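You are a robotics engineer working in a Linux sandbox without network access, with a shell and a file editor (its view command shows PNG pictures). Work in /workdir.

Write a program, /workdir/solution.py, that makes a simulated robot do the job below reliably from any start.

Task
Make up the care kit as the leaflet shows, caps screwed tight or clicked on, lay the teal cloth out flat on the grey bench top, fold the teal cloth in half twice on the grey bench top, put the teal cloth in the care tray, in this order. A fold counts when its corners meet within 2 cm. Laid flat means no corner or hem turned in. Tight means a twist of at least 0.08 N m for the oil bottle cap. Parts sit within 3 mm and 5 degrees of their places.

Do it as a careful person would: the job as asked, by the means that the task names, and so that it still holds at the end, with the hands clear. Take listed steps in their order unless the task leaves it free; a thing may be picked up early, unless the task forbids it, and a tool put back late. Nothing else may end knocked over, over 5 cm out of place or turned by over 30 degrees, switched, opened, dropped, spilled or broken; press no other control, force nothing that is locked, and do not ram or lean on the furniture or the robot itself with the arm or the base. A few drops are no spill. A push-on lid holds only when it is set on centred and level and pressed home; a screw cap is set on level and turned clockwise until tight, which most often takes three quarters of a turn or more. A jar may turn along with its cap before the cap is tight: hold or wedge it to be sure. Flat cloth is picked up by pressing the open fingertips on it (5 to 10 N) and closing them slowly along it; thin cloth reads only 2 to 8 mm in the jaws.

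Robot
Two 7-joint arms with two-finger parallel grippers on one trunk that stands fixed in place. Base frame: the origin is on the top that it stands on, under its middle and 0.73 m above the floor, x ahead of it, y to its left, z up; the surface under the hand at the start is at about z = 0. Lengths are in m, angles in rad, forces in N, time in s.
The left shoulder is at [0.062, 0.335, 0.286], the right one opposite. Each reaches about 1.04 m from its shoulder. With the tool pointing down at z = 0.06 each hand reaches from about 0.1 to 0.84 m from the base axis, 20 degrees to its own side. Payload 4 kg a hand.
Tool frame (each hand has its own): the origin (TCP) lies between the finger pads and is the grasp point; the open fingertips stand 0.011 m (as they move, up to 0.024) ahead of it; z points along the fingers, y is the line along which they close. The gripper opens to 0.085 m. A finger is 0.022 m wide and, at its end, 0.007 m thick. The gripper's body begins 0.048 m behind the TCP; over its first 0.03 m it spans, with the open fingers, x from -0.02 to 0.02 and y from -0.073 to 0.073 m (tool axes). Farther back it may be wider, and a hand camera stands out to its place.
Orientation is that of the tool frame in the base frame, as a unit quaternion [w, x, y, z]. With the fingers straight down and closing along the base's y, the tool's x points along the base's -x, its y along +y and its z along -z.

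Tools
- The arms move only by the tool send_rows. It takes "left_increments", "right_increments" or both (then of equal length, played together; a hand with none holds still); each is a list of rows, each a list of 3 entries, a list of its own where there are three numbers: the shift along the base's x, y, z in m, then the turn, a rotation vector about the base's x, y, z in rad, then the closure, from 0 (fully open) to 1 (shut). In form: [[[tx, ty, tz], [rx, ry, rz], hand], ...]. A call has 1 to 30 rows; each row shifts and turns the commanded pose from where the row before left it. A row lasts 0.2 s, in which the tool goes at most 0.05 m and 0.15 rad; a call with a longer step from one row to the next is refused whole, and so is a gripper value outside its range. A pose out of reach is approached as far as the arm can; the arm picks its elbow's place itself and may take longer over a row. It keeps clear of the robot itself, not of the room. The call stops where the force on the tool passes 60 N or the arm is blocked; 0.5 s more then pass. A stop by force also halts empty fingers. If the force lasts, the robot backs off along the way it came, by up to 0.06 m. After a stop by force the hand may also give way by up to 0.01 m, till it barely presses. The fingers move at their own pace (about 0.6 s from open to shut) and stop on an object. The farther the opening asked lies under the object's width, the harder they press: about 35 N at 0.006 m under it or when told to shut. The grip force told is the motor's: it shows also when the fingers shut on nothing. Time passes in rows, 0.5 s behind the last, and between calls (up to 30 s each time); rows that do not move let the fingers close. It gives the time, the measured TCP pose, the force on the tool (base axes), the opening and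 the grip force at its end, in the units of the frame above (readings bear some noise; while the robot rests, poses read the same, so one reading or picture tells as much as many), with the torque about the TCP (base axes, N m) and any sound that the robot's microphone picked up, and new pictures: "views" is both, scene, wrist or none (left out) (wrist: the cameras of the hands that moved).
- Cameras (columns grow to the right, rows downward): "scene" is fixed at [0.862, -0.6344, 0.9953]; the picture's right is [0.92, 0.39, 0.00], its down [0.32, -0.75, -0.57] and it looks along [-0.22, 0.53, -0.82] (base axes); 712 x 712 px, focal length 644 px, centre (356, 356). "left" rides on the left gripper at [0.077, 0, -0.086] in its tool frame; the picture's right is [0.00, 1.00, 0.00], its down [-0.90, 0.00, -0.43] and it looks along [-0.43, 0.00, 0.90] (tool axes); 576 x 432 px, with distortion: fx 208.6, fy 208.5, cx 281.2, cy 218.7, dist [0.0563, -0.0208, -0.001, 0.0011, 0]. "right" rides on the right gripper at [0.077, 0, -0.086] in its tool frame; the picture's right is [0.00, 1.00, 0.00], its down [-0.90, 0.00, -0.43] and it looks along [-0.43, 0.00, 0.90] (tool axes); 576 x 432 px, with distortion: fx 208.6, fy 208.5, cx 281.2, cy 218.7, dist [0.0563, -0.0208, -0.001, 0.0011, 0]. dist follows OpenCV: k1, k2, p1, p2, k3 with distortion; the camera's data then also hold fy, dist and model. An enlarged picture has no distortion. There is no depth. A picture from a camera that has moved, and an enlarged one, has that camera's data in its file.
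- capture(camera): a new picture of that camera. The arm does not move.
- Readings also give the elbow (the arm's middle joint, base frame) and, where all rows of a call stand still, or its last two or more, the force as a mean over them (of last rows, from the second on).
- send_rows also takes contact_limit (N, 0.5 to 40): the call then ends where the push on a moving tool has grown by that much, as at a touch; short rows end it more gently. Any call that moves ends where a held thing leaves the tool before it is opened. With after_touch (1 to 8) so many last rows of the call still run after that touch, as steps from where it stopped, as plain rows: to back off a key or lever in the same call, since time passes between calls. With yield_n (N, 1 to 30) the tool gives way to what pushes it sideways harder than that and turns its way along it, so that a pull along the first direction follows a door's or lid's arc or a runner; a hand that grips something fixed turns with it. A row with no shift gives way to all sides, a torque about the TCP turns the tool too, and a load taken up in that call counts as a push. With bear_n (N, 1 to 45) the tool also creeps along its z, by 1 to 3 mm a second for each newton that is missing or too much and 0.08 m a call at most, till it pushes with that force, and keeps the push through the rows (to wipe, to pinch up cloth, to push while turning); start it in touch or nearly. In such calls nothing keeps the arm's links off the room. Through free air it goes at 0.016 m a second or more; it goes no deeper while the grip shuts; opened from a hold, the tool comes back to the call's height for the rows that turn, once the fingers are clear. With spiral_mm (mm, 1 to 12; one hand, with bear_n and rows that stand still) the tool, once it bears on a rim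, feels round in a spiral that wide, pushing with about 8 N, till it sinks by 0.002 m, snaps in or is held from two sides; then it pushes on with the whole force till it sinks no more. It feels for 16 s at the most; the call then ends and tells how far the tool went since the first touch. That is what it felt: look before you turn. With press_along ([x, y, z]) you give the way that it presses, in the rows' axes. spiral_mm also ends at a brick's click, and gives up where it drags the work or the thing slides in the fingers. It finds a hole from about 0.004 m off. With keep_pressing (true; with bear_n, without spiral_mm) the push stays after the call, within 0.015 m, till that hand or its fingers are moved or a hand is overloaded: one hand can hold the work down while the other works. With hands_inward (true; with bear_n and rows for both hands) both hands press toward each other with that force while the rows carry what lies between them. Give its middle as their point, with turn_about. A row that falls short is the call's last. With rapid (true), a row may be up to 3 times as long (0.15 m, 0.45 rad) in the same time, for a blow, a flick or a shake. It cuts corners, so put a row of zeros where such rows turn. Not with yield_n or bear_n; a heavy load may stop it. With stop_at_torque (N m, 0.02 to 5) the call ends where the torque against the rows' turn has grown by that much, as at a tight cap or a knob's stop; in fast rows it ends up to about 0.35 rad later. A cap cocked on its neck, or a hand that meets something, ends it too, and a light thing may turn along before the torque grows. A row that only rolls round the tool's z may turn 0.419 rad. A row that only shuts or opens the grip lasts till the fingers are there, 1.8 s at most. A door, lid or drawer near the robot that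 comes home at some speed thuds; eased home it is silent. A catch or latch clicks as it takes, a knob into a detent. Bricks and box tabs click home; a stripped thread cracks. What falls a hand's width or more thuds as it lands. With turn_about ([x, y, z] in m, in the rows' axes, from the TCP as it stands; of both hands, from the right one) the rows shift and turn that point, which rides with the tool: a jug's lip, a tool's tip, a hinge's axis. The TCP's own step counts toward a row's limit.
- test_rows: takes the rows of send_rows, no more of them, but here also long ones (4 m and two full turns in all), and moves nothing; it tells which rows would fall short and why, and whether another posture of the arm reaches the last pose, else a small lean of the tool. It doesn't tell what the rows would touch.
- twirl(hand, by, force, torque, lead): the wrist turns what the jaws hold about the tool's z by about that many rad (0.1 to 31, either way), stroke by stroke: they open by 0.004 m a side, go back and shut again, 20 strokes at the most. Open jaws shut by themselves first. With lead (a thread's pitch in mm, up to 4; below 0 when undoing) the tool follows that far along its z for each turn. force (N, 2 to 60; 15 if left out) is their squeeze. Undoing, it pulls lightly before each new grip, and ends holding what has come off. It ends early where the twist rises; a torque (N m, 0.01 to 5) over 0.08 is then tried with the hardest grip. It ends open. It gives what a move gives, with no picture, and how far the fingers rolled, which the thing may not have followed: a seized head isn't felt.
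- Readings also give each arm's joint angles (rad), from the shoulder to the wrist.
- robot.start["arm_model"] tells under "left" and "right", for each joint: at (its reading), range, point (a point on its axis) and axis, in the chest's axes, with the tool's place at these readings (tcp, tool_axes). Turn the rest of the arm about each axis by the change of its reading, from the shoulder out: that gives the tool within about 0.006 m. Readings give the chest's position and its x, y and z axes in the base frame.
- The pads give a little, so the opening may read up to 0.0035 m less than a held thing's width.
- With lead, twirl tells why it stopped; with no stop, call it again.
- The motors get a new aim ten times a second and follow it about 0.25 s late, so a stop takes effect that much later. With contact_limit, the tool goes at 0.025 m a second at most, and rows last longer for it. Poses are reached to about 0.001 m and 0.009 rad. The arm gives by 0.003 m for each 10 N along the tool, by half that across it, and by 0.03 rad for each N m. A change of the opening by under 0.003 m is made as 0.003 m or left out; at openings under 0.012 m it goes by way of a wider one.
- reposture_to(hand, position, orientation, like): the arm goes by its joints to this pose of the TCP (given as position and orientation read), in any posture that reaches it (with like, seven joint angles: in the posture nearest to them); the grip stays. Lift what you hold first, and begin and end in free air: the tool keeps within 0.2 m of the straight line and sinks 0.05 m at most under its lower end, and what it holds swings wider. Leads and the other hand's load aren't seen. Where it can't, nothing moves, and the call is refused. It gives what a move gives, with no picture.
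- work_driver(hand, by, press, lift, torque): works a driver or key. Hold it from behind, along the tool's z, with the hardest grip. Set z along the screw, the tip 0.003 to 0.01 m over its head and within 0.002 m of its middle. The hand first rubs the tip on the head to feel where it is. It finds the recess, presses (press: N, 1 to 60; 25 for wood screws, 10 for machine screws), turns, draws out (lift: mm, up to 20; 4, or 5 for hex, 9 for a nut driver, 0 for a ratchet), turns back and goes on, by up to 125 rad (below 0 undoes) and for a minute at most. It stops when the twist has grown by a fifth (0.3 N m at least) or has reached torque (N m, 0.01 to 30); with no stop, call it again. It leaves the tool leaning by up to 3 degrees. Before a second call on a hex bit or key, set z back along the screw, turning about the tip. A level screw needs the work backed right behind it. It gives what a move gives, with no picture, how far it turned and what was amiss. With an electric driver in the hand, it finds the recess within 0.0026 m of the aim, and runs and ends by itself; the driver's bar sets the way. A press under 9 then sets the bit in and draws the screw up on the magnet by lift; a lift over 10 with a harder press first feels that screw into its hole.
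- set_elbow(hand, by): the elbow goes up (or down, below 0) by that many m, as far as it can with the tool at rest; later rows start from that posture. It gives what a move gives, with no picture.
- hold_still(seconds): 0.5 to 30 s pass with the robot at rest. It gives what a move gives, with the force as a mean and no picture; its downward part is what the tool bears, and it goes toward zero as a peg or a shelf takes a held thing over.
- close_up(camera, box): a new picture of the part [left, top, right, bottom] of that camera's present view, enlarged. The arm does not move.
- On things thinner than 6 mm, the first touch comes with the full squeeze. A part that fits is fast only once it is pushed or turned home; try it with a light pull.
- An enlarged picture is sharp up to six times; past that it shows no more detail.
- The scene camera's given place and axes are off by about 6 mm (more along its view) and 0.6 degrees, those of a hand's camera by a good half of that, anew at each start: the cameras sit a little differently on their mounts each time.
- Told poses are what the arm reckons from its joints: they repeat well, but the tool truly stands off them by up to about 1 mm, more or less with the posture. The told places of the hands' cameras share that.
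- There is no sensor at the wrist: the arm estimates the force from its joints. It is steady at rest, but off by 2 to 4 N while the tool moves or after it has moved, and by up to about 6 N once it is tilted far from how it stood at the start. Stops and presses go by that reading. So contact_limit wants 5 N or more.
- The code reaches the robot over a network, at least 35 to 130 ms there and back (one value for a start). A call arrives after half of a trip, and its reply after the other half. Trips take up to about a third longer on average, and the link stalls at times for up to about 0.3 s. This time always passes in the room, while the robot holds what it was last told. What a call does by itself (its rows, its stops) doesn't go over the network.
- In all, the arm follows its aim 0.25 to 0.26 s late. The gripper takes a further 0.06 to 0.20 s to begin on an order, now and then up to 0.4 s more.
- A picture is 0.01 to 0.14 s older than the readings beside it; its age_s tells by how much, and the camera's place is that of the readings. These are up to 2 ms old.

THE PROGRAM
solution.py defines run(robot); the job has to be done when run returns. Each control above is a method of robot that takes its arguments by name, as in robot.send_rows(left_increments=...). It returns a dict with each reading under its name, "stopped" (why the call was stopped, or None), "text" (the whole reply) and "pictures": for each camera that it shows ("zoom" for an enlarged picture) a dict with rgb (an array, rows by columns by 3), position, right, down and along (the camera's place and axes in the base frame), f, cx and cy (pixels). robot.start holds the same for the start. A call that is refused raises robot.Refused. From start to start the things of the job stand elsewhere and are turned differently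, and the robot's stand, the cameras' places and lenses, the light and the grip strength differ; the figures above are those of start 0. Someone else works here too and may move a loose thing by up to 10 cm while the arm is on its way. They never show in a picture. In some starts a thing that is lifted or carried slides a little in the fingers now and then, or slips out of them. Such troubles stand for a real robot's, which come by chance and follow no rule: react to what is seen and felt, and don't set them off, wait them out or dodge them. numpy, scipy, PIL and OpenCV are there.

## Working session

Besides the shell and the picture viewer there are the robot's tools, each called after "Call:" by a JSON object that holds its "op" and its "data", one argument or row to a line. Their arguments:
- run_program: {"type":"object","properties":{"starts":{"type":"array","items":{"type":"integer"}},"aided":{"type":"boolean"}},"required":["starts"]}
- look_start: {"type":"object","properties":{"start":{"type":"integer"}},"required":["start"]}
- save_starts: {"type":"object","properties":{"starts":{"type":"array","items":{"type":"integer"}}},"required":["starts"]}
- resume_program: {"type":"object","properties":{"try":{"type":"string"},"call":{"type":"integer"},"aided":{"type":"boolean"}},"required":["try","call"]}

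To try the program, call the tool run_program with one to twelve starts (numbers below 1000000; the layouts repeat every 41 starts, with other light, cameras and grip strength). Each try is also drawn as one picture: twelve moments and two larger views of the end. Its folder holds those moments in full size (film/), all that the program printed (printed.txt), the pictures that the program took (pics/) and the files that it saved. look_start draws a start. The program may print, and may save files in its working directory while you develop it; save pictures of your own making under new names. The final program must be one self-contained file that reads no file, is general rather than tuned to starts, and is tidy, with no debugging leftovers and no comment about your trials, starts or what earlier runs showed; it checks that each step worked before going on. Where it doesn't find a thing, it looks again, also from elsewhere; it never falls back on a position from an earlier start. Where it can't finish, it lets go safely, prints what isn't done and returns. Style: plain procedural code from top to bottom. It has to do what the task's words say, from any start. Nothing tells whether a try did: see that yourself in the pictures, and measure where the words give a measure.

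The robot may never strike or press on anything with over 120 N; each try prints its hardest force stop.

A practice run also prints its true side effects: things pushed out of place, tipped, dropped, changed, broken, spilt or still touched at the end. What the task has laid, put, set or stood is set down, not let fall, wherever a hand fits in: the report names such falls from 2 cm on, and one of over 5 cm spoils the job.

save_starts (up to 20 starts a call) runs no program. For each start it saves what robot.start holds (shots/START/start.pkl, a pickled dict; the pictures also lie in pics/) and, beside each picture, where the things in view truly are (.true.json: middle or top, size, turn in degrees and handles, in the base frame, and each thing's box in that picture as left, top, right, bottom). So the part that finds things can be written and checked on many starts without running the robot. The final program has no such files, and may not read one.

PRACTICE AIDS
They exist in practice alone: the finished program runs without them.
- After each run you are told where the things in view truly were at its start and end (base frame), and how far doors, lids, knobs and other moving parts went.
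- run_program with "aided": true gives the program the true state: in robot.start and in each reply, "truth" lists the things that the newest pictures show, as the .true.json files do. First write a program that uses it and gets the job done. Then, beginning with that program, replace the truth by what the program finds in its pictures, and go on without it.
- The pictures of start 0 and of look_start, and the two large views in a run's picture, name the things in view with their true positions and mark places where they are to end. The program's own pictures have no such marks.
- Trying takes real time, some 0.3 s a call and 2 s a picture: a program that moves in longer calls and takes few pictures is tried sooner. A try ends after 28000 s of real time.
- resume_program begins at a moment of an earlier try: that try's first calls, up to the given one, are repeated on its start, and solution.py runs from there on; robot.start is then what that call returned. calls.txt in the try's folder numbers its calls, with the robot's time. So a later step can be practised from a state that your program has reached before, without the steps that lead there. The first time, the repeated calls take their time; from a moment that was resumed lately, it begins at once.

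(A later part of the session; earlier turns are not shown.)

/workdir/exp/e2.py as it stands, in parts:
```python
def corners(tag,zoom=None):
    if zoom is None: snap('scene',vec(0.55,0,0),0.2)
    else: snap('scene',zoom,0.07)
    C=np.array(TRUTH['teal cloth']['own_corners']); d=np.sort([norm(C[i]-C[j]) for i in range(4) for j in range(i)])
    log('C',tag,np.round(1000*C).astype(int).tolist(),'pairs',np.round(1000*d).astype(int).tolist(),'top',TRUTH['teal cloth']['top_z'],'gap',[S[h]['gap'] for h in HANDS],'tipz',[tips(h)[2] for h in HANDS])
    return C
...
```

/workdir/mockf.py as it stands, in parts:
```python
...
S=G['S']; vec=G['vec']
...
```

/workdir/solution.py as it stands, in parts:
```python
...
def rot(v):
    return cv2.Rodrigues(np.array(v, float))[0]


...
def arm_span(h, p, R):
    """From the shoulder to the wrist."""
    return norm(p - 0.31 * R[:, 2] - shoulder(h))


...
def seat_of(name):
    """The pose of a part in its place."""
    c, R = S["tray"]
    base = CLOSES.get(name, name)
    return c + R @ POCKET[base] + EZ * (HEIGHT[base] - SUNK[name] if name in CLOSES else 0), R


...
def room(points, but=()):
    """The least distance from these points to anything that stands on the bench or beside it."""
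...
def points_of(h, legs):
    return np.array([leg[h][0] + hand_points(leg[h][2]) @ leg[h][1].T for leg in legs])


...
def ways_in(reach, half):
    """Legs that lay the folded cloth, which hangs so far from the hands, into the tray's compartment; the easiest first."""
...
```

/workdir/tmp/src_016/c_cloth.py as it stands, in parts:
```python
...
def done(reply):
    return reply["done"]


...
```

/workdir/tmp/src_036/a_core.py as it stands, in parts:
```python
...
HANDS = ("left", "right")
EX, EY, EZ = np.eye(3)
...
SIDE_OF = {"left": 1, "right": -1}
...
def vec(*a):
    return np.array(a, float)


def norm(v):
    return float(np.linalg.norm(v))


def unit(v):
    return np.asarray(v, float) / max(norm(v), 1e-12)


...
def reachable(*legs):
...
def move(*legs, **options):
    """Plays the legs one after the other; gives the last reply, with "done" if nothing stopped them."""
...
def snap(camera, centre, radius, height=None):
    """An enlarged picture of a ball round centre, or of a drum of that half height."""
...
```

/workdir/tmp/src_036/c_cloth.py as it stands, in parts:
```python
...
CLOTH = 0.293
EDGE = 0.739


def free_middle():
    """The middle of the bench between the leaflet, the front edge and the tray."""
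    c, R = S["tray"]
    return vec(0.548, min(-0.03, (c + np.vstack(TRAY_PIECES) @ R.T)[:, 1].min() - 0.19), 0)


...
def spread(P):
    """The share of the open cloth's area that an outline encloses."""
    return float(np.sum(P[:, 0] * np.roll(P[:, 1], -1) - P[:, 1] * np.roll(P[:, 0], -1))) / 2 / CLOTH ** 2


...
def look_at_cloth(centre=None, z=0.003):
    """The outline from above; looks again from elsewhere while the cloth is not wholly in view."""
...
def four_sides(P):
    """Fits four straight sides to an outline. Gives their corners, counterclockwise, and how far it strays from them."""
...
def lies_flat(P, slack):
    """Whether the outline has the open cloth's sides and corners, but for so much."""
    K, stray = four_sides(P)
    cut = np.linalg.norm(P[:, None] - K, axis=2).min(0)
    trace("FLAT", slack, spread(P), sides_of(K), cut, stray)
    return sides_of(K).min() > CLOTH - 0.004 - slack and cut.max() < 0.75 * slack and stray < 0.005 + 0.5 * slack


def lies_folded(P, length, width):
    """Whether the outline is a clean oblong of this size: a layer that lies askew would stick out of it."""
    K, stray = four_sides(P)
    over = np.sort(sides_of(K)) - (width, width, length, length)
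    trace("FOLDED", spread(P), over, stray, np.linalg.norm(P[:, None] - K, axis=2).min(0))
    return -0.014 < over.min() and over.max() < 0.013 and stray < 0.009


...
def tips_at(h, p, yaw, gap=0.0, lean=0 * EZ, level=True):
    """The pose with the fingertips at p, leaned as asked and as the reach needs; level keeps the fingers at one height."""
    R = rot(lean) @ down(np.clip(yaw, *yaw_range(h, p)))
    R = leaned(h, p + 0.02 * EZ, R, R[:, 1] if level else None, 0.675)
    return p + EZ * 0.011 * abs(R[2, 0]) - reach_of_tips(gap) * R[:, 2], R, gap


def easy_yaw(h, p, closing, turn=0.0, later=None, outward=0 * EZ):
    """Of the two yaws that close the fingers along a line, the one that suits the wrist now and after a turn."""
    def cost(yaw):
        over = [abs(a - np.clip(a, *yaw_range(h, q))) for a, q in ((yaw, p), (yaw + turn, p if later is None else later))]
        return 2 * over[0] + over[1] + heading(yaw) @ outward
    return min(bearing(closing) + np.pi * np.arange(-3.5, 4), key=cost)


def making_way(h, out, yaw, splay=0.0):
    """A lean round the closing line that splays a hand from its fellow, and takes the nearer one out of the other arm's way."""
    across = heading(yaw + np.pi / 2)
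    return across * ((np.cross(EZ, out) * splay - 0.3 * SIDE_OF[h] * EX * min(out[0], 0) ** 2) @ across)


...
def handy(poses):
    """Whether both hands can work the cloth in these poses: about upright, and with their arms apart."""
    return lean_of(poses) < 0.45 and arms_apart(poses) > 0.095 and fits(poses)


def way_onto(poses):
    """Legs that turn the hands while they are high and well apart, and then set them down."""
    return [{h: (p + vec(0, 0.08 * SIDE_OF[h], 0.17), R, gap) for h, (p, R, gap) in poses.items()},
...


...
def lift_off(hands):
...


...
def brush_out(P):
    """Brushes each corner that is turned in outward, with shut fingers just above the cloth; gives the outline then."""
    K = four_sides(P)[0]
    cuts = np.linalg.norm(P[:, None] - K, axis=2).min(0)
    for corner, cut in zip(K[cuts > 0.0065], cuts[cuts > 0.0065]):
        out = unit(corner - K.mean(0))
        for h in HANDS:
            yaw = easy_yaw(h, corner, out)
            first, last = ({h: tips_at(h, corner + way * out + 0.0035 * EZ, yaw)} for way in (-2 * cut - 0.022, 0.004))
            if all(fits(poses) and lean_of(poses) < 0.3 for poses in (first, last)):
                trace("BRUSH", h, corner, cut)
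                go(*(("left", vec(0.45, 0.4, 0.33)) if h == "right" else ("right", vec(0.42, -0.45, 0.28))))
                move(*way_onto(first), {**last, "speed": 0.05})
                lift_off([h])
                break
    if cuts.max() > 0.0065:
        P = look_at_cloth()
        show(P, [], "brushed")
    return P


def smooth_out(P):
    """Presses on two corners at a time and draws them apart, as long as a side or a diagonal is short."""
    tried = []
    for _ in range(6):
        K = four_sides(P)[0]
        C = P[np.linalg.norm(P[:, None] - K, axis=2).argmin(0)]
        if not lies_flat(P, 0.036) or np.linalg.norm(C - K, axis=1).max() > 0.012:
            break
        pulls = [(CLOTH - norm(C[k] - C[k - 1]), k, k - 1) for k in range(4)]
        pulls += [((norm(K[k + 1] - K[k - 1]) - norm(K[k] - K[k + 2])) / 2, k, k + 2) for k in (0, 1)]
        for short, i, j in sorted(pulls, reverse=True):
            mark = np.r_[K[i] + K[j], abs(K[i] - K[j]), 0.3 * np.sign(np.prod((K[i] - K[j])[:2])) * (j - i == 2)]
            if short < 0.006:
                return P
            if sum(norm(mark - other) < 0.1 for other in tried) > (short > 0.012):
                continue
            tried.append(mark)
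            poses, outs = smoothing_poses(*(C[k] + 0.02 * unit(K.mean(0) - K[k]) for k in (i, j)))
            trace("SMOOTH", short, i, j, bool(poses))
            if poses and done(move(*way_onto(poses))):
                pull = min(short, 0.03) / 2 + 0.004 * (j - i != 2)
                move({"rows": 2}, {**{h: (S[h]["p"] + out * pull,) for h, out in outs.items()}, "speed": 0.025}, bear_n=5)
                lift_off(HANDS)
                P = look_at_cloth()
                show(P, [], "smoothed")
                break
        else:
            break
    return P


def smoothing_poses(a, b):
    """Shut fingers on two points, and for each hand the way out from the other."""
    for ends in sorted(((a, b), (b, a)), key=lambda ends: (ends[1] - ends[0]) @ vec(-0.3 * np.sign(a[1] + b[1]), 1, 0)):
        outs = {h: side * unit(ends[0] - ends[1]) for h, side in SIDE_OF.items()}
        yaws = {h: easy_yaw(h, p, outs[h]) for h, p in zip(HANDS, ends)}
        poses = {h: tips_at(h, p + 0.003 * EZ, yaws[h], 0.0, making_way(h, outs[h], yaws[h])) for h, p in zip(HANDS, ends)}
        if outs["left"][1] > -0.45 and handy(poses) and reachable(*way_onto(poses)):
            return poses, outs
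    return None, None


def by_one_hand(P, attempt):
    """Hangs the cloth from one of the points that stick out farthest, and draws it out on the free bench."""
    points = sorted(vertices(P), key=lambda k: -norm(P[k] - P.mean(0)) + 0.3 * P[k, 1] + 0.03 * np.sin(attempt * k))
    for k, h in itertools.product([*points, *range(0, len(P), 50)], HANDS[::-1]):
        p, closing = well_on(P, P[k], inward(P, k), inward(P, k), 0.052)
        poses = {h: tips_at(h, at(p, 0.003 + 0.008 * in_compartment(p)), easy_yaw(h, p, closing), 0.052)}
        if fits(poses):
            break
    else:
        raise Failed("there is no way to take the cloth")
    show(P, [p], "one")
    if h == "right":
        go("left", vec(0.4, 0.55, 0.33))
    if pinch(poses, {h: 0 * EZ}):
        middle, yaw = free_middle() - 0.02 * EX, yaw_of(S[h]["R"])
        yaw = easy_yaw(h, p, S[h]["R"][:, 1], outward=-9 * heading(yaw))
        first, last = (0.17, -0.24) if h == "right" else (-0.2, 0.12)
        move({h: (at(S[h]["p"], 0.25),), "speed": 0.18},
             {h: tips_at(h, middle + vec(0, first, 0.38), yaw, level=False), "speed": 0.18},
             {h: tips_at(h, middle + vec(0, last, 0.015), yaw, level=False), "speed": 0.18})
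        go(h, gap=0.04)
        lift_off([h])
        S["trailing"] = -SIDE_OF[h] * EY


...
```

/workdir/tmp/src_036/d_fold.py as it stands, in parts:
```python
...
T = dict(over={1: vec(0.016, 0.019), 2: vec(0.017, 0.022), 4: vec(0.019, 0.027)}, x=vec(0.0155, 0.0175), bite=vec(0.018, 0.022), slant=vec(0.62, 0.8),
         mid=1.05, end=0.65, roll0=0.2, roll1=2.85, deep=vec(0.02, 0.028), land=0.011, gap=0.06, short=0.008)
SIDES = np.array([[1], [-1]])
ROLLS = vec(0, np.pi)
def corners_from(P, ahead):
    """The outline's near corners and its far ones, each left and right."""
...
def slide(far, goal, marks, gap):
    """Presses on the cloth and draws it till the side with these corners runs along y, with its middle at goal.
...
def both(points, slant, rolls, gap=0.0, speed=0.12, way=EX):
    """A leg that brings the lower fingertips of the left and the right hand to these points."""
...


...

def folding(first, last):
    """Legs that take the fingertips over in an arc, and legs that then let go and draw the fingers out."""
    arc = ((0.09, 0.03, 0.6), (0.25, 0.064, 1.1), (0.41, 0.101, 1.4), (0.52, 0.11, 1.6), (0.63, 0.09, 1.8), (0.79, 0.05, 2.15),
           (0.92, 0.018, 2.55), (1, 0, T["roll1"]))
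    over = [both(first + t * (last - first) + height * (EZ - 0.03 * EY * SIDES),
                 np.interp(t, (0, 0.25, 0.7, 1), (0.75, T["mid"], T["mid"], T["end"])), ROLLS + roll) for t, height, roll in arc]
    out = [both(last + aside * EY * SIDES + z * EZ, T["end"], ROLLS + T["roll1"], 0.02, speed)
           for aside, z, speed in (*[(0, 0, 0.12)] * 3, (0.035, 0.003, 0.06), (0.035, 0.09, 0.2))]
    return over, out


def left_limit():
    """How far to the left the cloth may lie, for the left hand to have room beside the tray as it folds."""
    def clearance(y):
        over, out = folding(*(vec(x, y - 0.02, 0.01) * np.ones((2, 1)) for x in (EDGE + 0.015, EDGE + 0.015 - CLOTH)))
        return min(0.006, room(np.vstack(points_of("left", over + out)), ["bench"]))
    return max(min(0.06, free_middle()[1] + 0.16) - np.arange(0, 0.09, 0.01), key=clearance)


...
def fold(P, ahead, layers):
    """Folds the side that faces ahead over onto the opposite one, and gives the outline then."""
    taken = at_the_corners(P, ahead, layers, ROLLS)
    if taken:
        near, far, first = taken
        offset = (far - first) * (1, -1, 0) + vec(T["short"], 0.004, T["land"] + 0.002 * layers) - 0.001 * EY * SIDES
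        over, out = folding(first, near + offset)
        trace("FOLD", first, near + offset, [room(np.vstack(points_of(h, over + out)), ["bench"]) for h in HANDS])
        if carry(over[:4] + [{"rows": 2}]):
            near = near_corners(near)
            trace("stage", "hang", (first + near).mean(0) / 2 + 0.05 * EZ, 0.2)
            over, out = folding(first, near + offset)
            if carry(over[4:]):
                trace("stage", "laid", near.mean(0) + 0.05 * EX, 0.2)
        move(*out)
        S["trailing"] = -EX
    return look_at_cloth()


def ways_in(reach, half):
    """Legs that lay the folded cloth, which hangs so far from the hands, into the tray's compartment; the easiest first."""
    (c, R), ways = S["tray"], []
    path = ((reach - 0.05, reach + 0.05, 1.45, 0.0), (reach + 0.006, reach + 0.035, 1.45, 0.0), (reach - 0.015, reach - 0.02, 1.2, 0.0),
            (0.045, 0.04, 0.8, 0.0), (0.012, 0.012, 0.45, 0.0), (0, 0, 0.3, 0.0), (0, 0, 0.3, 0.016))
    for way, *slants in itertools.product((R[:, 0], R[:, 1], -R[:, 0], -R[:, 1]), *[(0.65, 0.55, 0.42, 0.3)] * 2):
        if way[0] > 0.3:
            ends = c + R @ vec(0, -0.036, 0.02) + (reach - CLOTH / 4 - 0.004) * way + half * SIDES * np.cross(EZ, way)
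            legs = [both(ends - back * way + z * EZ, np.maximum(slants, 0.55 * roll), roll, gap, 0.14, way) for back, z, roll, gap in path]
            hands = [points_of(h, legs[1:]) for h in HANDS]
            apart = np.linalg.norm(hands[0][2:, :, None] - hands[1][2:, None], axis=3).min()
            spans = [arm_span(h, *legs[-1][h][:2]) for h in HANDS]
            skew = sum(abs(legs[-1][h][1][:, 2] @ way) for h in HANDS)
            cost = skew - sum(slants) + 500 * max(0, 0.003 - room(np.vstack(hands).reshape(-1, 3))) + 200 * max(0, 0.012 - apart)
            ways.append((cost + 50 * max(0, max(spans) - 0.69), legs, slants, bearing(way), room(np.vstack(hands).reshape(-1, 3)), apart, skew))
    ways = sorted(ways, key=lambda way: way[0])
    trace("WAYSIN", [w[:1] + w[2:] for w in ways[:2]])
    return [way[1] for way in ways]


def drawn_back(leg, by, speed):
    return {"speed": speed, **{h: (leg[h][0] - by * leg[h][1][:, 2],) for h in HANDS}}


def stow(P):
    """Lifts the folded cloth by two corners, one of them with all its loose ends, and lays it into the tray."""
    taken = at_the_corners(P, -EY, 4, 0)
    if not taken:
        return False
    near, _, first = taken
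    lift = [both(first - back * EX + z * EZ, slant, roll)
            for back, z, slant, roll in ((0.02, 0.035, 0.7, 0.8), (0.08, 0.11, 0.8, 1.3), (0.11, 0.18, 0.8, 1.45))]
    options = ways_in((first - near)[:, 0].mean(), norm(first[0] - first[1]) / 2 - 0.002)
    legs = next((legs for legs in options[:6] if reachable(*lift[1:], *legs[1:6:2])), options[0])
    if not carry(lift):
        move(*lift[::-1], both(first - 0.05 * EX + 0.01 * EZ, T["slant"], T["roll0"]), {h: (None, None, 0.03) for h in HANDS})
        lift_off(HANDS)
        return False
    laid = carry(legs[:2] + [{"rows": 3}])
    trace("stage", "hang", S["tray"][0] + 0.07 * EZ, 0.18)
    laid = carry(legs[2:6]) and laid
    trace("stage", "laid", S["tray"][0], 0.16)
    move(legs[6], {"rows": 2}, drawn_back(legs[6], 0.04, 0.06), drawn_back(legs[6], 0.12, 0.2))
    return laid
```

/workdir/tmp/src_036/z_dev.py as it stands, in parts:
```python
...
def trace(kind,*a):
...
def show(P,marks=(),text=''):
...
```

```bash
cd /workdir && python3 mm.py 036 375 19:49-52; awk '/STAGE laid 50/{p=1} p' runs/036_start19/log.txt | head -8 | cut -c1-330; sed -n 1,140p src/bb_kit.py
```

```text
STAGE laid 50 ((599 160 25) (627 158 26) (638 155 30) (633 155 30)) (5 8 12 28 35 40)
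  mv t=495.7 w=1687 (l 9 [0.6935, 0.3355, 0.1473] e [2.1, 5.0, 0.9] gap 0.0157 0.0 F [0.9, 2.8, 0.1] q7 0.834 el 0.429 ) (r 9 [0.5987, 0.0953, 0.1453] e [0.7, -4.2, -1.1] gap 0.0157 0.0 F [0.0, -1.3, -0.7] q7 -0.091 el 0.587 )
  mv t=500.2 w=1691 (l 15 [0.5238, 0.2395, 0.3372] e [0.9, -0.4, 1.1] gap 0.0851 0.1 F [0.9, 0.3, -2.6] q7 -0.161 el 0.687 ) (r 15 [0.4203, -0.4478, 0.2804] e [0.3, 2.2, 0.4] gap 0.0851 0.1 F [-0.2, -1.1, -0.4] q7 0.45 el 0.697 )
  snap 51 left
TRUTH 19 end A0.24 0.24 0.05 pairs [15.0, 18.0, 21.0, 24.0, 39.0, 45.0] ((0.655 0.195 0.012) (0.671 0.209 0.024) (0.68 0.219 0.04) (0.668 0.201 0.008))
  snap 52 left
FOLDED 0.2444 [-0.0175, 0.0, 0.0051, 0.0118] 0.0095 [0.0011, 0.0026, 0.0114, 0.005]
  mv t=503.5 w=1697 (l 8 [0.5066, -0.0788, 0.337] e [0.7, 0.5, 0.9] gap 0.0851 0.1 F [0.5, -0.4, -1.4] q7 -0.747 el 0.61 ) (r 8 [0.4199, -0.4504, 0.2798] e [-0.1, -0.4, -0.2] gap 0.0851 0.1 F [1.1, -0.3, -0.1] q7 0.45 el 0.696 )


# ---------------------------------------------------------------- keeping clear

LOW = {OIL: 0.056, SOAP: 0.046, TIN: 0.0205, OIL_CAP: 0.003, SOAP_CAP: 0.004, LID: 0.0025}
BITE_OF = {OIL: 0.012, SOAP: 0.012, TIN: 0.007, OIL_CAP: 0.007, SOAP_CAP: 0.007, LID: 0.006}
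BEARS_AT = {OIL: 0.006, SOAP: 0.006, TIN: 0.006, OIL_CAP: 0.0085, SOAP_CAP: 0.005, LID: 0.005}


def hand_points(gap):
    """Points on the fingers, the gripper's body, its camera and the wrist, in the tool's frame."""
    tip, half = reach_of_tips(gap), gap / 2
    fingers = [(x, s * (half + y), tip - back)
               for back, wide, thick in ((0, 0.011, 0.007), (0.012, 0.011, 0.012), (0.024, 0.011, 0.014), (0.036, 0.014, 0.024),
                                         (0.048, 0.02, 0.034))
               for x in (-wide, 0, wide) for y in (0, thick) for s in (-1, 1)]
    body = [(x, y, z) for x in (-0.02, 0.02) for y in np.linspace(-0.073, 0.073, 9) for z in (-0.048, -0.075)]
    camera = block((55, 80, 102), (-17, 17), (-73, -110)), block((50, 78), (-48, -16, 16, 48), (-130, -170))
    wrist = rings((-80, 43), (-130, 47), (-190, 48), (-250, 48), (-320, 60))[::4]
    return np.vstack([fingers, body, *camera, wrist])


def off_box(points, c, R, low, high):
    q = (points - c) @ R
    out = np.maximum(vec(*low) - q, q - vec(*high))
    return np.linalg.norm(np.maximum(out, 0), axis=-1) + np.minimum(out.max(-1), 0)


def room(points, but=()):
    """The least distance from these points to anything that stands on the bench or beside it."""
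    level = np.eye(3)
    boxes = [(0 * EZ, level, (0, 0.4, 0), (0.367, 0.77, 0.062)), (0 * EZ, level, (0, 0.42, 0), (0.345, 0.75, 0.13)),
             (vec(0.358, 0, 0), rot(-0.63 * EY), (-0.1, -0.11, 0), (0, 0.38, 0.34)),
             (0 * EZ, level, (0.69, 0.65, 0.28), (0.9, 0.9, 0.34))]
    if "board" in S and "board" not in but:
        boxes.append((*S["board"], (-0.125, -0.065, 0), (0.125, 0.065, 0.008)))
    if "tray" not in but:
        boxes += [(*S["tray"], low / 1000, high / 1000) for low, high in (
            (vec(-99, 59, 0), vec(99, 135, 24.4)), (vec(-99, -135, 0), vec(99, 59, 6)), (vec(-99, -135, 0), vec(-93, 59, 30)),
            (vec(93, -135, 0), vec(99, 59, 30)), (vec(-99, -135, 0), vec(99, -129, 30)))]
    gaps = [off_box(points, *box).min() for box in boxes] + [points[..., 2].min() + 0.004 * ("bench" in but)]
    for name, (c, R) in S["things"].items():
        if name not in but:
            q, r = (points - c) @ R, RADIUS[name]
            if name != OIL:
                q = np.stack([np.hypot(q[..., 0], q[..., 1]), 0 * q[..., 0], q[..., 2]], -1)
            gaps.append(off_box(q, 0 * EZ, level, (-r, -r, 0), (r, r, HEIGHT[name])).min())
    return min(gaps)


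def strain(h, p, R):
    """0 for a pose that is easy to reach, 1 at the edge of the reach."""
    span = arm_span(h, p, R)
    return max(0, (span - 0.66) / 0.055, (0.36 - span) / 0.07) ** 2


def travel(p, R, gap=None):
    """Takes the left hand to a pose by the lowest way that passes clear, going round things while it carries a part."""
    start, R0, load = S["left"]["aim"], S["left"]["aim_R"], S["held"]
    points, stops = hand_points(max(S["left"]["gap"], gap or 0)), []
    if load:
        points = np.vstack([points, S["grip"][0] + np.vstack(PIECES[load])[::3] @ S["grip"][1].T])
        stops = [c + far * heading(a) for c, far in ((p, 0.08), ((start + p) / 2, 0.09)) for a in np.arange(8) * np.pi / 4]
        stops = [q for q in stops if 0.41 < q[0] < 0.68 and (in_compartment(q) or S["tray"][0][1] < q[1] < 0.66)]
    turning, ways = 0.3 * roll_along("left", [(p, R)])[1][0], []
    for z, stop, turn_at in itertools.product(np.arange(min(start[2], p[2]), 0.33, 0.012), [p] + stops, (1, 3)):
        high = max(z, p[2])
        corners = np.array([start, at(start, max(z, start[2])), at(stop, high if stop is p else z), at(stop, high), at(p, high), p])
        lengths = np.linalg.norm(np.diff(corners, axis=0), axis=1)
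        lengths[turn_at] = max(lengths[turn_at], turning)
        ways.append((lengths @ (corners[1:, 2] + corners[:-1, 2]), corners[1:], [R0] * turn_at + [R] * (5 - turn_at)))
    for _, corners, axes in sorted(ways, key=lambda way: way[0]):
        legs = [{"left": (q, leaned("left", q, A) if q[2] > p[2] else A, gap), "speed": 0.18} for q, A in zip(corners, axes)]
        swept = rows_for(legs[:1] + [dict(leg, speed=0.08) for leg in legs[1:4]])["left"][len(rows_for(legs[:1])["left"]) - 1:]
        if room(np.array([q + points @ A.T for q, A, _ in swept]), [load]) > 0.011:
            break
    trace("WAY", corners[:4])
    return done(move(*[part for leg in legs for part in (leg, {})][:-1]))


# ---------------------------------------------------------------- looking for the parts

def look_round(h, centre, stations, radius):
    """Pictures of a spot from places round it, taken in the order that suits the wrist."""
    if abs(wrap(yaw_of(S[h]["R"]) - stations[-1][3])) < abs(wrap(yaw_of(S[h]["R"]) - stations[0][3])):
        stations = stations[::-1]
    views = []
    if S[h]["p"][2] < 0.2:
        go(h, at(S[h]["p"], 0.22), down(yaw_of(S[h]["R"])) if S[h]["p"][2] > 0.12 else None)
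    for x, y, z, yaw in stations:
        p = hand_for_eye(h, centre + vec(x, y, z), down(yaw))
        go(h, p, leaned(h, p, down(yaw)), None if S["held"] else OPEN)
        views.append(snap(h, centre, radius, 0.0))
    return views


def look_over_goods(shift):
    stations = ((-0.1, 0, 0.4, 0), (-0.02, 0.15, 0.4, -np.pi / 2), (0.07, 0, 0.4, -np.pi), (-0.02, -0.16, 0.4, -1.5 * np.pi))
    return look_round("left", GOODS + shift * EY, stations, 0.28)


def calibrate_left():
    """Finds the tray, and from its edges as seen from far and near the camera's true place on the hand."""
    for shift in (0, -0.16, 0.08):
        views = look_over_goods(shift)
        set_white(views)
        if find_tray(views, np.zeros(6)):
            near = [(*(0.04 * heading(yaw))[:2], 0.22, yaw) for yaw in (-0.25 * np.pi, -0.75 * np.pi, -1.25 * np.pi)]
            views += look_round("left", S["tray"][0], near, 0.18)
            if keep_tray(*fit_tray(*S["tray"], views, S["left"]["mount"])):
                return
    raise Failed("the tray was not found")


def off_seat(name):
    """How far a part is beside its place, how far above it, and how far it leans."""
    c, R = S["things"][name]
    off = middle_of(name, c, R) - middle_of(name, *seat_of(name))
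    return norm(off[:2]), off[2], np.arccos(min(R[2, 2], 1))


def is_home(name):
    beside, above, lean = off_seat(name)
    return beside < 0.003 and abs(above) < 0.002 and lean < 0.08 + 0.06 * (name in CLOSES)


def survey():
    """Finds the tray, the board and the parts anew, and looks again from elsewhere while something is missing."""
    missing = ["tray"]
    for shift in (0, 0.08, -0.16, -0.4):
        views = look_over_goods(shift)
        if "tray" in missing:
            if not find_tray(views):
                continue
            board = rectangle(views, "board", 0.008)
            if board:
                S["board"] = board[0], rot(EZ * board[1])
            missing = [name for name in (LID, OIL_CAP, SOAP_CAP, OIL, TIN, SOAP) if name != S["held"]]
        for name in missing:
            capped = any(CLOSES.get(cap) == name and off_seat(cap)[0] < 0.015 for cap in S["things"])
```

View /workdir/tmp/m.png

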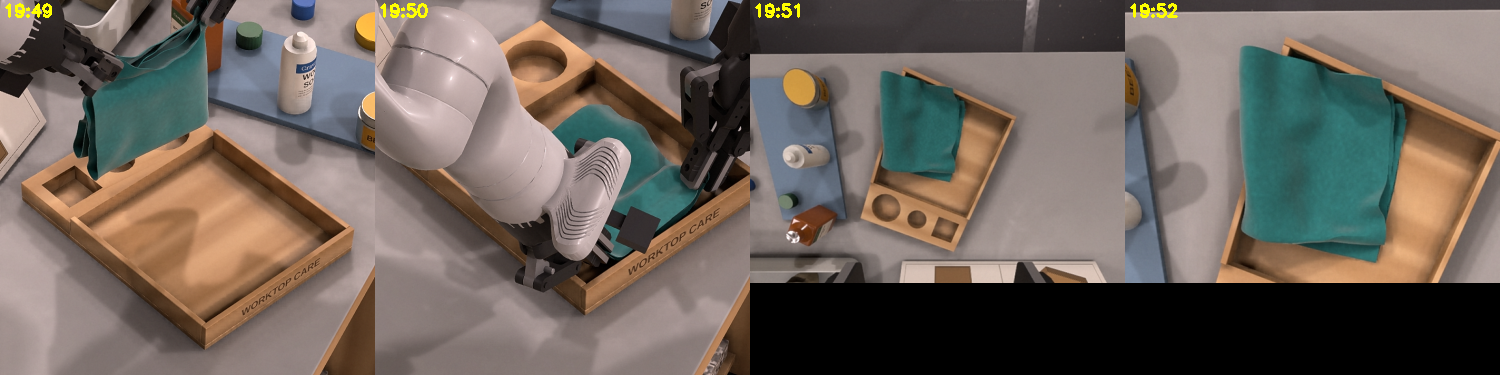

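```bash
cd /workdir
python3 - <<'E'
import re
p='/workdir/src/d_fold.py'; s=open(p).read()
old=s[s.index('def folding('):s.index('def left_limit')]
new='''def folding(first, last, layers):
    """Legs that take the fingertips over in an arc, and legs that then let go and draw the fingers out.

    A lower arc would drag the cloth along; a higher one would roll the fold past the middle.
    """
    shares, rolls = (0.09, 0.25, 0.41, 0.52, 0.63, 0.79, 0.92, 0.985, 1), (0.6, 1.1, 1.4, 1.6, 1.8, 2.13, 2.5, 2.77, 2.85)
    heights = ((35, 79, 112, 119, 106, 75, 38, 11, 0), (40, 91, 119, 125, 119, 95, 53, 17, 0))[layers - 1]
    over = [both(first + t * (last - first) + height / 1000 * (EZ - 0.03 * EY * SIDES),
                 np.interp(t, (0, 0.25, 0.7, 1), (0.75, 1.05, 1.05, 0.65)), ROLLS + roll) for t, height, roll in zip(shares, heights, rolls)]
    out = [both(last + aside * EY * SIDES + z * EZ, 0.65, ROLLS + rolls[-1], 0.008 + 0.012 * layers, speed)
           for aside, z, speed in (*[(0, 0, 0.12)] * 3, (0.035, 0.003, 0.06), (0.035, 0.09, 0.2))]
    return over, out


'''
s=s.replace(old,new)
s=s.replace("for x in (EDGE + 0.015, EDGE + 0.015 - CLOTH)))","for x in (EDGE + 0.015, EDGE + 0.015 - CLOTH)), 2)")
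s=s.replace('''vec(T["short"], 0.004, T["land"] + 0.002 * layers)''','''((0.008, 0.008, 0.013), (0.0045, 0.006, 0.015))[layers - 1]''')
s=s.replace("folding(first, near + offset)","folding(first, near + offset, layers)")
s=s.replace('''
         mid=1.05, end=0.65, roll0=0.2, roll1=2.85, deep=vec(0.02, 0.028), land=0.011, gap=0.06, short=0.008)''','''
         roll0=0.2, deep=vec(0.02, 0.028), gap=0.06)''')
s=s.replace("(0, 0, 0.3, 0.0), (0, 0, 0.3, 0.016))","(0, 0, 0.3, 0.0), (0, 0, 0.3, 0.03))")
s=s.replace('''            apart = np.linalg.norm(hands[0][2:, :, None] - hands[1][2:, None], axis=3).min()''','''            apart = np.linalg.norm(hands[0][2:, :, None] - hands[1][[2, 3, 4, 4], None], axis=3).min()''')
old=s[s.index('def drawn_back'):s.index('def stow(')]
s=s.replace(old,'''def letting_go(h, pose):
    """Legs that open a hand and draw it back along its fingers."""
    p, R, _ = pose
    return [{h: pose, "direct": True}, {"rows": 3}, {h: (p - 0.04 * R[:, 2],), "speed": 0.06}, {h: (p - 0.12 * R[:, 2],)}]


''')
s=s.replace('''    move(legs[6], {"rows": 2}, drawn_back(legs[6], 0.04, 0.06), drawn_back(legs[6], 0.12, 0.2))''','''    move(*letting_go("left", legs[6]["left"]), *letting_go("right", legs[6]["right"]))''')
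open(p,'w').write(s)

p='/workdir/src/c_cloth.py'; s=open(p).read()
s=s.replace("zip(K[cuts > 0.0065], cuts[cuts > 0.0065])","zip(K[cuts > 0.01], cuts[cuts > 0.01])").replace("if cuts.max() > 0.0065:","if cuts.max() > 0.01:")
old=s[s.index('def smooth_out'):s.index('def smoothing_poses')]
new='''def smooth_out(P):
    """Strokes two corners at a time flat and draws them apart, as long as a side or a diagonal is short."""
    tried = []
    for _ in range(7):
        if P[:, 0].min() < 0.368 and slide(corners_from(P, EX)[1], free_middle() + EX * CLOTH / 2, BOTH_SIDES, 0.0):
            P = look_at_cloth()
            show(P, [], "centred")
        K = four_sides(P)[0]
        C, ins = P[np.linalg.norm(P[:, None] - K, axis=2).argmin(0)], np.array([unit(K.mean(0) - corner) for corner in K])
        if not lies_flat(P, 0.036) or np.linalg.norm(C - K, axis=1).max() > 0.012:
            break
        pulls = [(CLOTH - norm(C[k] - C[k - 1]), k, k - 1) for k in range(4)]
        pulls += [((norm(K[k + 1] - K[k - 1]) - norm(K[k] - K[k + 2])) / 2, k, k + 2) for k in (0, 1)]
        for short, i, j in sorted(pulls, reverse=True):
            mark = np.r_[K[i] + K[j], abs(K[i] - K[j]), 0.3 * np.sign(np.prod((K[i] - K[j])[:2])) * (j - i == 2)]
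            if short < 0.006:
                return P
            if sum(norm(mark - other) < 0.1 for other in tried) > (short > 0.012):
                continue
            tried.append(mark)
            legs, outs = stroking(C[[i, j]], ins[[i, j]])
            trace("SMOOTH", short, i, j, bool(legs))
            if legs and done(move(*legs)):
                pull = min(short, 0.03) / 2 + 0.003 * (j - i != 2)
                move({"rows": 3}, {**{h: (S[h]["p"] + out * pull,) for h, out in outs.items()}, "speed": 0.025}, bear_n=5)
                lift_off(HANDS)
                P = look_at_cloth()
                show(P, [], "smoothed")
                break
        else:
            break
    return P


'''
s=s.replace(old,new)
old=s[s.index('def smoothing_poses'):s.index('def by_one_hand')]
new='''def stroking(corners, ins):
    """Legs that stroke shut fingers out to two corners, just above the cloth, and for each hand the way out from the other."""
    leftward = vec(-0.3 * np.sign(corners[:, 1].sum()), 1, 0)
    for order in sorted(([0, 1], [1, 0]), key=lambda order: -corners[order[0]] @ leftward):
        outs = {h: side * unit(np.subtract(*corners[order])) for h, side in SIDE_OF.items()}
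        yaws = {h: easy_yaw(h, p, outs[h]) for h, p in zip(HANDS, corners[order])}
        first, last = ({h: tips_at(h, p + 0.004 * EZ, yaws[h], 0.0, making_way(h, outs[h], yaws[h]))
                        for h, p in zip(HANDS, (corners + inset * ins)[order])} for inset in (0.036, 0.014))
        legs = [*way_onto(first), {**last, "speed": 0.05}]
        if outs["left"][1] > -0.45 and handy(last) and reachable(*legs):
            return legs, outs
    return None, None


'''
s=s.replace(old,new)
s=s.replace("EDGE = 0.739\n","EDGE = 0.739\nBOTH_SIDES = dict(left=(0.065, 0.122), right=(0.065, -0.122))\n")
open(p,'w').write(s)
E
cat > exp/f4.py <<'E'
def seen(P,text,r=0.2):
    show(P,[],text); snap('left',P.mean(0),r,0.0); snap('scene',P.mean(0),r,0.0); return P
def chain(P):
    P=seen(fold(P,EX,1),'fold1'); lies_folded(P,CLOTH,CLOTH/2)
    if not 0.44<spread(P)<0.6: return
    P=seen(fold(P,-EY,2),'fold2',0.12); lies_folded(P,CLOTH/2,CLOTH/2)
    if not 0.2<spread(P)<0.32: return
    if stow(P):
        P=seen(look_at_cloth(S['tray'][0]-0.035*S['tray'][1][:,1],0.01),'end',0.12); lies_folded(P,CLOTH/2,CLOTH/2)
E
./build.sh exp/f4.py exp/f5.py; cat mockf.py; python3 mockf.py 1.57 0.54 0.28 | cut -c1-200 | tail -30
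```

```text
2079 solution.py
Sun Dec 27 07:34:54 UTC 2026
import sys,os,glob,numpy as np,time
from mock import *
Mock.set_elbow=lambda s,**o: dict(s.r)
src=open('/workdir/solution.py').read()
os.makedirs('tmp/mock',exist_ok=True); os.system('rm -f tmp/mock/*'); os.chdir('tmp/mock')
G={}; exec(compile(src,'solution.py','exec'),G)
S=G['S']; vec=G['vec']
pics=[f for f in sorted(glob.glob('/workdir/runs/026_start7/v*.pkl')) if pickle.load(open(f,'rb'))['camera']!='scene'][7:]
robot=Mock(9,pics); G['dev_begin'](robot)
S['tray']=(vec(float(sys.argv[2]),float(sys.argv[3]),0),G['rot'](vec(0,0,float(sys.argv[1]))))
S['things']={n:G['seat_of'](n) for n in G['NAMES']}
S['left']['white']=np.array([120,120,120.]); S['trailing']=G['EY']
v=G['snap']('left',vec(.5,0,0),.3,0.0); G['set_white']([v]); robot.k=0
S['sid']=7
for a in sys.argv[4:]: k,x=a.split('='); G['T'][k]=float(x)
t=time.time()
def rect(c,a,b,yaw):
    K=[c+G['rot'](vec(0,0,yaw))@vec(x*a/2,y*b/2,0) for x,y in((1,1),(-1,1),(-1,-1),(1,-1))]
    return np.vstack([np.linspace(p,q,int(np.linalg.norm(q-p)*1000),endpoint=False) for p,q in zip(K,K[1:]+K[:1])])
m=G['free_middle'](); EX,EY,EZ=np.eye(3); y=G['left_limit'](); print('left limit',y,'middle',m,time.time()-t)
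G['TRUTH'].setdefault('teal cloth',dict(own_corners=[[.77,0,-.01]]*4,lies_open=1,top_z=0))
seq=[rect(vec(.61,y-.147,0),.293,.293,.01),rect(vec(.54,y-.147,0),.148,.293,.02),rect(vec(.546,y-.074,0),.293,.148,.02),rect(vec(.611,y-.074,0),.293,.148,.02),rect(vec(.54,y-.074,0),.148,.148,.02),rect(vec(.686,y-.074,0),.148,.148,.02),rect(vec(.58,.29,0),.148,.148,.02)]
look=G['look_at_cloth']
def fake(*a):
    look(); return seq.pop(0)
G['look_at_cloth']=fake
G['chain'](rect(m,.293,.293,0.05)); print(time.time()-t)
os.system('grep -E "^(SLIDE|CLAMP|FOLD |STOW|WAYSIN)" log.txt | cut -c1-300')
SLIDE -2.2838 [0.6308, -0.0252, 0.0] [0.6915, -0.0879, 0.0] ((True 0.244 0.0) (True 0.244 0.0) (True 0.2465 0.1047)) [-177.7162, 182.2838]
CLAMP [[0.7545, 0.0428, 0.003], [0.7565, -0.2104, 0.003]] (0.6729 0.6958)
FOLD [[0.7545, 0.0428, 0.003], [0.7565, -0.2104, 0.003]] [[0.4705, 0.0484, 0.013], [0.4745, -0.2054, 0.013]] (0.0052 0.011)
SLIDE 90.7528 [0.5449, -0.0884, 0.0] [0.548, -0.0154, 0.0] ((True 0.183 0.0) (True 0.1815 0.104) (True 0.1727 0.3)) [179.2472, -180.7528]
SLIDE 0.7528 [0.6289, -0.0102, 0.0] [0.6935, -0.011, 0.0] ((True False 0.0) (True False 0.0349) (True False 0.1396)) [179.2472]
CLAMP [[0.7545, 0.0447, 0.003], [0.7565, -0.0637, 0.003]] (0.676 0.6935)
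FOLD [[0.7545, 0.0447, 0.003], [0.7565, -0.0637, 0.003]] [[0.469, 0.0454, 0.015], [0.473, -0.0634, 0.015]] (0.0101 0.013)
SLIDE 91.8902 [0.5437, -0.0244, 0.0] [0.697, -0.0154, 0.0] ((True False 0.0) (True False 0.0) (True False 0.1396)) [268.1098]
CLAMP [[0.7545, 0.0432, 0.003], [0.7565, -0.0653, 0.003]] (0.6761 0.6935)
WAYSIN ((-0.9397 (0.65 0.65) -0.0008 0.0023 0.0599 0.0) (-0.8397 (0.55 0.65) -0.0008 0.0023 0.0487 0.0))
left limit 0.06 middle [ 0.548 -0.03   0.   ] 0.06289863586425781
2.321197271347046
```

```bash
cd /workdir && cat > tmp/wi.py <<'E'
import sys,numpy as np
exec(open('/workdir/solution.py').read())
out=[]
def trace(k,*a):
    if k=='WAYSIN': out.append(a[0])
for yaw in range(-180,180,15):
  for xy in ((.51,.22),(.565,.34)):
    S.update(tray=(vec(*xy,0),rot(EZ*np.radians(yaw)))); S['things']={n:seat_of(n) for n in NAMES}
    legs=ways_in(.142,.054)[0]; w=out[-1][0]
    print(yaw,xy,'cost %.2f'%w[0],w[1],'way %.0f room %.4f apart %.3f skew %.2f'%(np.degrees(w[2]),*w[3:]),[np.round([1000*room(p) for p in points_of(h,legs[1:])]).astype(int).tolist() for h in HANDS],np.round([arm_span(h,*legs[-1][h][:2]) for h in HANDS],2))
E
python3 tmp/wi.py
```

```text
-180 (0.51, 0.22) cost 7.57 [0.65, 0.65] way 0 room -0.0147 apart 0.063 skew 0.00 [[119, 106, 35, 14, 2, 2], [120, 67, -4, -10, -13, -15]] [0.54 0.61]
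-180 (0.565, 0.34) cost 6.95 [0.65, 0.65] way 0 room -0.0126 apart 0.063 skew 0.14 [[126, 108, 35, 14, 2, 2], [120, 67, -4, -10, -10, -13]] [0.64 0.7 ]
-165 (0.51, 0.22) cost 7.57 [0.65, 0.65] way 15 room -0.0147 apart 0.063 skew 0.00 [[109, 91, 35, 14, 2, 2], [120, 67, -4, -10, -13, -15]] [0.47 0.67]
-165 (0.565, 0.34) cost 9.00 [0.65, 0.65] way 15 room -0.0162 apart 0.057 skew 0.34 [[113, 91, 35, 14, 2, 2], [120, 67, -6, -13, -16, -16]] [0.57 0.7 ]
-150 (0.51, 0.22) cost -0.94 [0.65, 0.65] way -60 room 0.0023 apart 0.063 skew 0.00 [[144, 108, 35, 14, 2, 2], [87, 88, 35, 14, 2, 2]] [0.67 0.48]
-150 (0.565, 0.34) cost -0.91 [0.65, 0.55] way -60 room 0.0065 apart 0.040 skew 0.09 [[72, 66, 37, 19, 8, 7], [105, 88, 37, 18, 7, 7]] [0.69 0.63]
-135 (0.51, 0.22) cost -0.94 [0.65, 0.65] way -45 room 0.0023 apart 0.063 skew 0.00 [[117, 108, 35, 14, 2, 2], [88, 89, 35, 14, 2, 2]] [0.64 0.47]
-135 (0.565, 0.34) cost -0.93 [0.65, 0.55] way -45 room 0.0038 apart 0.049 skew 0.05 [[41, 40, 36, 16, 5, 4], [106, 83, 37, 18, 7, 7]] [0.69 0.62]
-120 (0.51, 0.22) cost -0.94 [0.65, 0.65] way -30 room 0.0023 apart 0.063 skew 0.00 [[122, 101, 35, 14, 2, 2], [82, 84, 35, 14, 2, 2]] [0.6  0.48]
-120 (0.565, 0.34) cost -0.94 [0.65, 0.65] way -30 room 0.0023 apart 0.063 skew 0.00 [[69, 57, 29, 14, 3, 2], [121, 106, 35, 14, 2, 2]] [0.68 0.6 ]
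-105 (0.51, 0.22) cost -0.94 [0.65, 0.65] way -15 room 0.0023 apart 0.063 skew 0.00 [[117, 101, 35, 14, 2, 2], [89, 88, 35, 14, 2, 2]] [0.55 0.51]
-105 (0.565, 0.34) cost -0.94 [0.65, 0.65] way -15 room 0.0023 apart 0.063 skew 0.00 [[126, 106, 35, 14, 2, 2], [133, 108, 35, 14, 2, 2]] [0.64 0.63]
-90 (0.51, 0.22) cost -0.94 [0.65, 0.65] way 0 room 0.0023 apart 0.063 skew 0.00 [[107, 101, 35, 14, 2, 2], [107, 103, 35, 14, 2, 2]] [0.49 0.56]
-90 (0.565, 0.34) cost -0.94 [0.65, 0.65] way 0 room 0.0023 apart 0.063 skew 0.00 [[110, 87, 35, 14, 2, 2], [151, 108, 35, 14, 2, 2]] [0.59 0.68]
-75 (0.51, 0.22) cost -0.94 [0.65, 0.65] way 15 room 0.0023 apart 0.063 skew 0.00 [[89, 88, 35, 14, 2, 2], [136, 108, 35, 14, 2, 2]] [0.43 0.63]
-75 (0.565, 0.34) cost -0.55 [0.65, 0.65] way 15 room 0.0023 apart 0.060 skew 0.16 [[102, 85, 35, 14, 2, 2], [159, 108, 35, 15, 3, 3]] [0.53 0.69]
-60 (0.51, 0.22) cost -0.94 [0.65, 0.65] way 30 room 0.0023 apart 0.063 skew 0.00 [[82, 84, 35, 14, 2, 2], [159, 108, 35, 14, 2, 2]] [0.37 0.69]
-60 (0.565, 0.34) cost -0.85 [0.3, 0.55] way -60 room 0.0055 apart 0.018 skew 0.00 [[93, 50, 22, 17, 6, 6], [109, 88, 37, 18, 7, 7]] [0.63 0.59]
-45 (0.51, 0.22) cost -0.85 [0.3, 0.55] way -45 room 0.0055 apart 0.018 skew 0.00 [[92, 50, 22, 17, 6, 6], [88, 89, 37, 18, 7, 7]] [0.57 0.46]
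-45 (0.565, 0.34) cost -0.85 [0.3, 0.55] way -45 room 0.0055 apart 0.018 skew 0.00 [[63, 50, 22, 17, 6, 6], [132, 108, 37, 18, 7, 7]] [0.62 0.58]
-30 (0.51, 0.22) cost -0.85 [0.3, 0.55] way -30 room 0.0055 apart 0.018 skew 0.00 [[92, 50, 22, 17, 6, 6], [93, 95, 37, 18, 7, 7]] [0.56 0.48]
-30 (0.565, 0.34) cost -0.85 [0.3, 0.55] way -30 room 0.0055 apart 0.018 skew 0.00 [[67, 50, 22, 17, 6, 6], [137, 108, 37, 18, 7, 7]] [0.62 0.6 ]
-15 (0.51, 0.22) cost -0.85 [0.3, 0.55] way -15 room 0.0055 apart 0.018 skew 0.00 [[92, 50, 22, 17, 6, 6], [109, 108, 37, 18, 7, 7]] [0.54 0.53]
-15 (0.565, 0.34) cost -0.85 [0.3, 0.55] way -15 room 0.0055 apart 0.018 skew 0.00 [[92, 50, 22, 17, 6, 6], [154, 108, 37, 18, 7, 7]] [0.6  0.65]
0 (0.51, 0.22) cost -0.85 [0.3, 0.55] way 0 room 0.0055 apart 0.018 skew 0.00 [[92, 50, 22, 17, 6, 6], [136, 108, 37, 18, 7, 7]] [0.51 0.59]
0 (0.565, 0.34) cost -0.59 [0.3, 0.65] way 0 room 0.0023 apart 0.028 skew 0.00 [[92, 50, 22, 17, 6, 6], [159, 108, 35, 14, 2, 2]] [0.58 0.69]
15 (0.51, 0.22) cost -0.85 [0.3, 0.55] way 15 room 0.0055 apart 0.018 skew 0.00 [[92, 50, 22, 17, 6, 6], [159, 108, 37, 18, 7, 7]] [0.48 0.66]
15 (0.565, 0.34) cost -0.29 [0.3, 0.55] way 15 room 0.0055 apart 0.016 skew 0.27 [[92, 50, 22, 17, 6, 6], [159, 108, 37, 19, 7, 6]] [0.55 0.7 ]
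30 (0.51, 0.22) cost -1.05 [0.55, 0.55] way -60 room 0.0065 apart 0.042 skew 0.00 [[108, 81, 37, 18, 7, 7], [80, 47, 37, 18, 7, 7]] [0.69 0.48]
30 (0.565, 0.34) cost -0.85 [0.3, 0.55] way -60 room 0.0065 apart 0.018 skew 0.00 [[106, 81, 37, 22, 11, 11], [80, 47, 37, 18, 7, 7]] [0.68 0.6 ]
45 (0.51, 0.22) cost -1.10 [0.55, 0.55] way -45 room 0.0065 apart 0.042 skew 0.00 [[108, 81, 37, 18, 7, 7], [80, 47, 37, 18, 7, 7]] [0.67 0.49]
45 (0.565, 0.34) cost -0.85 [0.3, 0.55] way -45 room 0.0065 apart 0.018 skew 0.00 [[67, 73, 37, 22, 11, 11], [80, 47, 37, 18, 7, 7]] [0.67 0.62]
60 (0.51, 0.22) cost -1.10 [0.55, 0.55] way -30 room 0.0065 apart 0.042 skew 0.00 [[108, 81, 37, 18, 7, 7], [80, 47, 37, 18, 7, 7]] [0.64 0.53]
60 (0.565, 0.34) cost -0.97 [0.42, 0.55] way -30 room 0.0065 apart 0.028 skew 0.00 [[50, 44, 37, 21, 10, 10], [80, 47, 37, 18, 7, 7]] [0.69 0.65]
75 (0.51, 0.22) cost -1.10 [0.55, 0.55] way -15 room 0.0065 apart 0.042 skew 0.00 [[108, 81, 37, 18, 7, 7], [80, 47, 37, 18, 7, 7]] [0.6  0.58]
75 (0.565, 0.34) cost -0.86 [0.65, 0.65] way -15 room 0.0023 apart 0.063 skew 0.02 [[82, 62, 23, 14, 2, 2], [80, 47, 35, 14, 2, 2]] [0.69 0.67]
90 (0.51, 0.22) cost -1.10 [0.55, 0.55] way -0 room 0.0065 apart 0.042 skew 0.00 [[108, 81, 37, 18, 7, 7], [80, 47, 37, 18, 7, 7]] [0.56 0.64]
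90 (0.565, 0.34) cost -0.57 [0.55, 0.55] way -0 room 0.0044 apart 0.043 skew 0.24 [[108, 81, 37, 18, 7, 7], [80, 47, 37, 17, 5, 4]] [0.64 0.7 ]
105 (0.51, 0.22) cost -0.74 [0.55, 0.55] way 15 room 0.0065 apart 0.042 skew 0.02 [[108, 81, 37, 18, 7, 7], [80, 47, 37, 18, 7, 7]] [0.5 0.7]
105 (0.565, 0.34) cost -0.11 [0.55, 0.55] way 15 room 0.0055 apart 0.040 skew 0.46 [[108, 81, 37, 18, 7, 7], [80, 47, 37, 19, 5, 5]] [0.59 0.7 ]
120 (0.51, 0.22) cost -0.68 [0.55, 0.65] way 30 room 0.0046 apart 0.043 skew 0.20 [[108, 81, 37, 18, 7, 7], [80, 47, 36, 17, 5, 5]] [0.44 0.7 ]
120 (0.565, 0.34) cost 1.99 [0.55, 0.65] way 30 room 0.0060 apart 0.039 skew 0.43 [[108, 81, 37, 18, 7, 7], [79, 47, 37, 19, 6, 6]] [0.54 0.75]
135 (0.51, 0.22) cost -0.55 [0.55, 0.65] way 45 room 0.0065 apart 0.032 skew 0.34 [[108, 81, 37, 18, 7, 7], [80, 47, 37, 20, 8, 8]] [0.38 0.7 ]
135 (0.565, 0.34) cost 5.00 [0.55, 0.65] way 45 room 0.0065 apart 0.032 skew 0.37 [[108, 81, 37, 18, 7, 7], [79, 46, 37, 20, 8, 8]] [0.48 0.81]
150 (0.51, 0.22) cost 1.64 [0.55, 0.55] way 60 room 0.0065 apart 0.017 skew 0.26 [[108, 81, 37, 18, 7, 7], [80, 47, 38, 23, 10, 10]] [0.32 0.74]
150 (0.565, 0.34) cost 6.96 [0.65, 0.3] way -30 room -0.0115 apart 0.034 skew 0.35 [[32, 36, 8, 16, 4, 4], [120, 67, -10, -3, -11, -11]] [0.7 0.7]
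165 (0.51, 0.22) cost 7.57 [0.65, 0.65] way -15 room -0.0147 apart 0.063 skew 0.00 [[122, 107, 35, 14, 2, 2], [120, 67, -4, -10, -13, -15]] [0.6  0.56]
165 (0.565, 0.34) cost 7.57 [0.65, 0.65] way -15 room -0.0147 apart 0.063 skew 0.00 [[93, 75, -2, 7, 2, 2], [120, 67, -4, -10, -13, -15]] [0.69 0.68]
```

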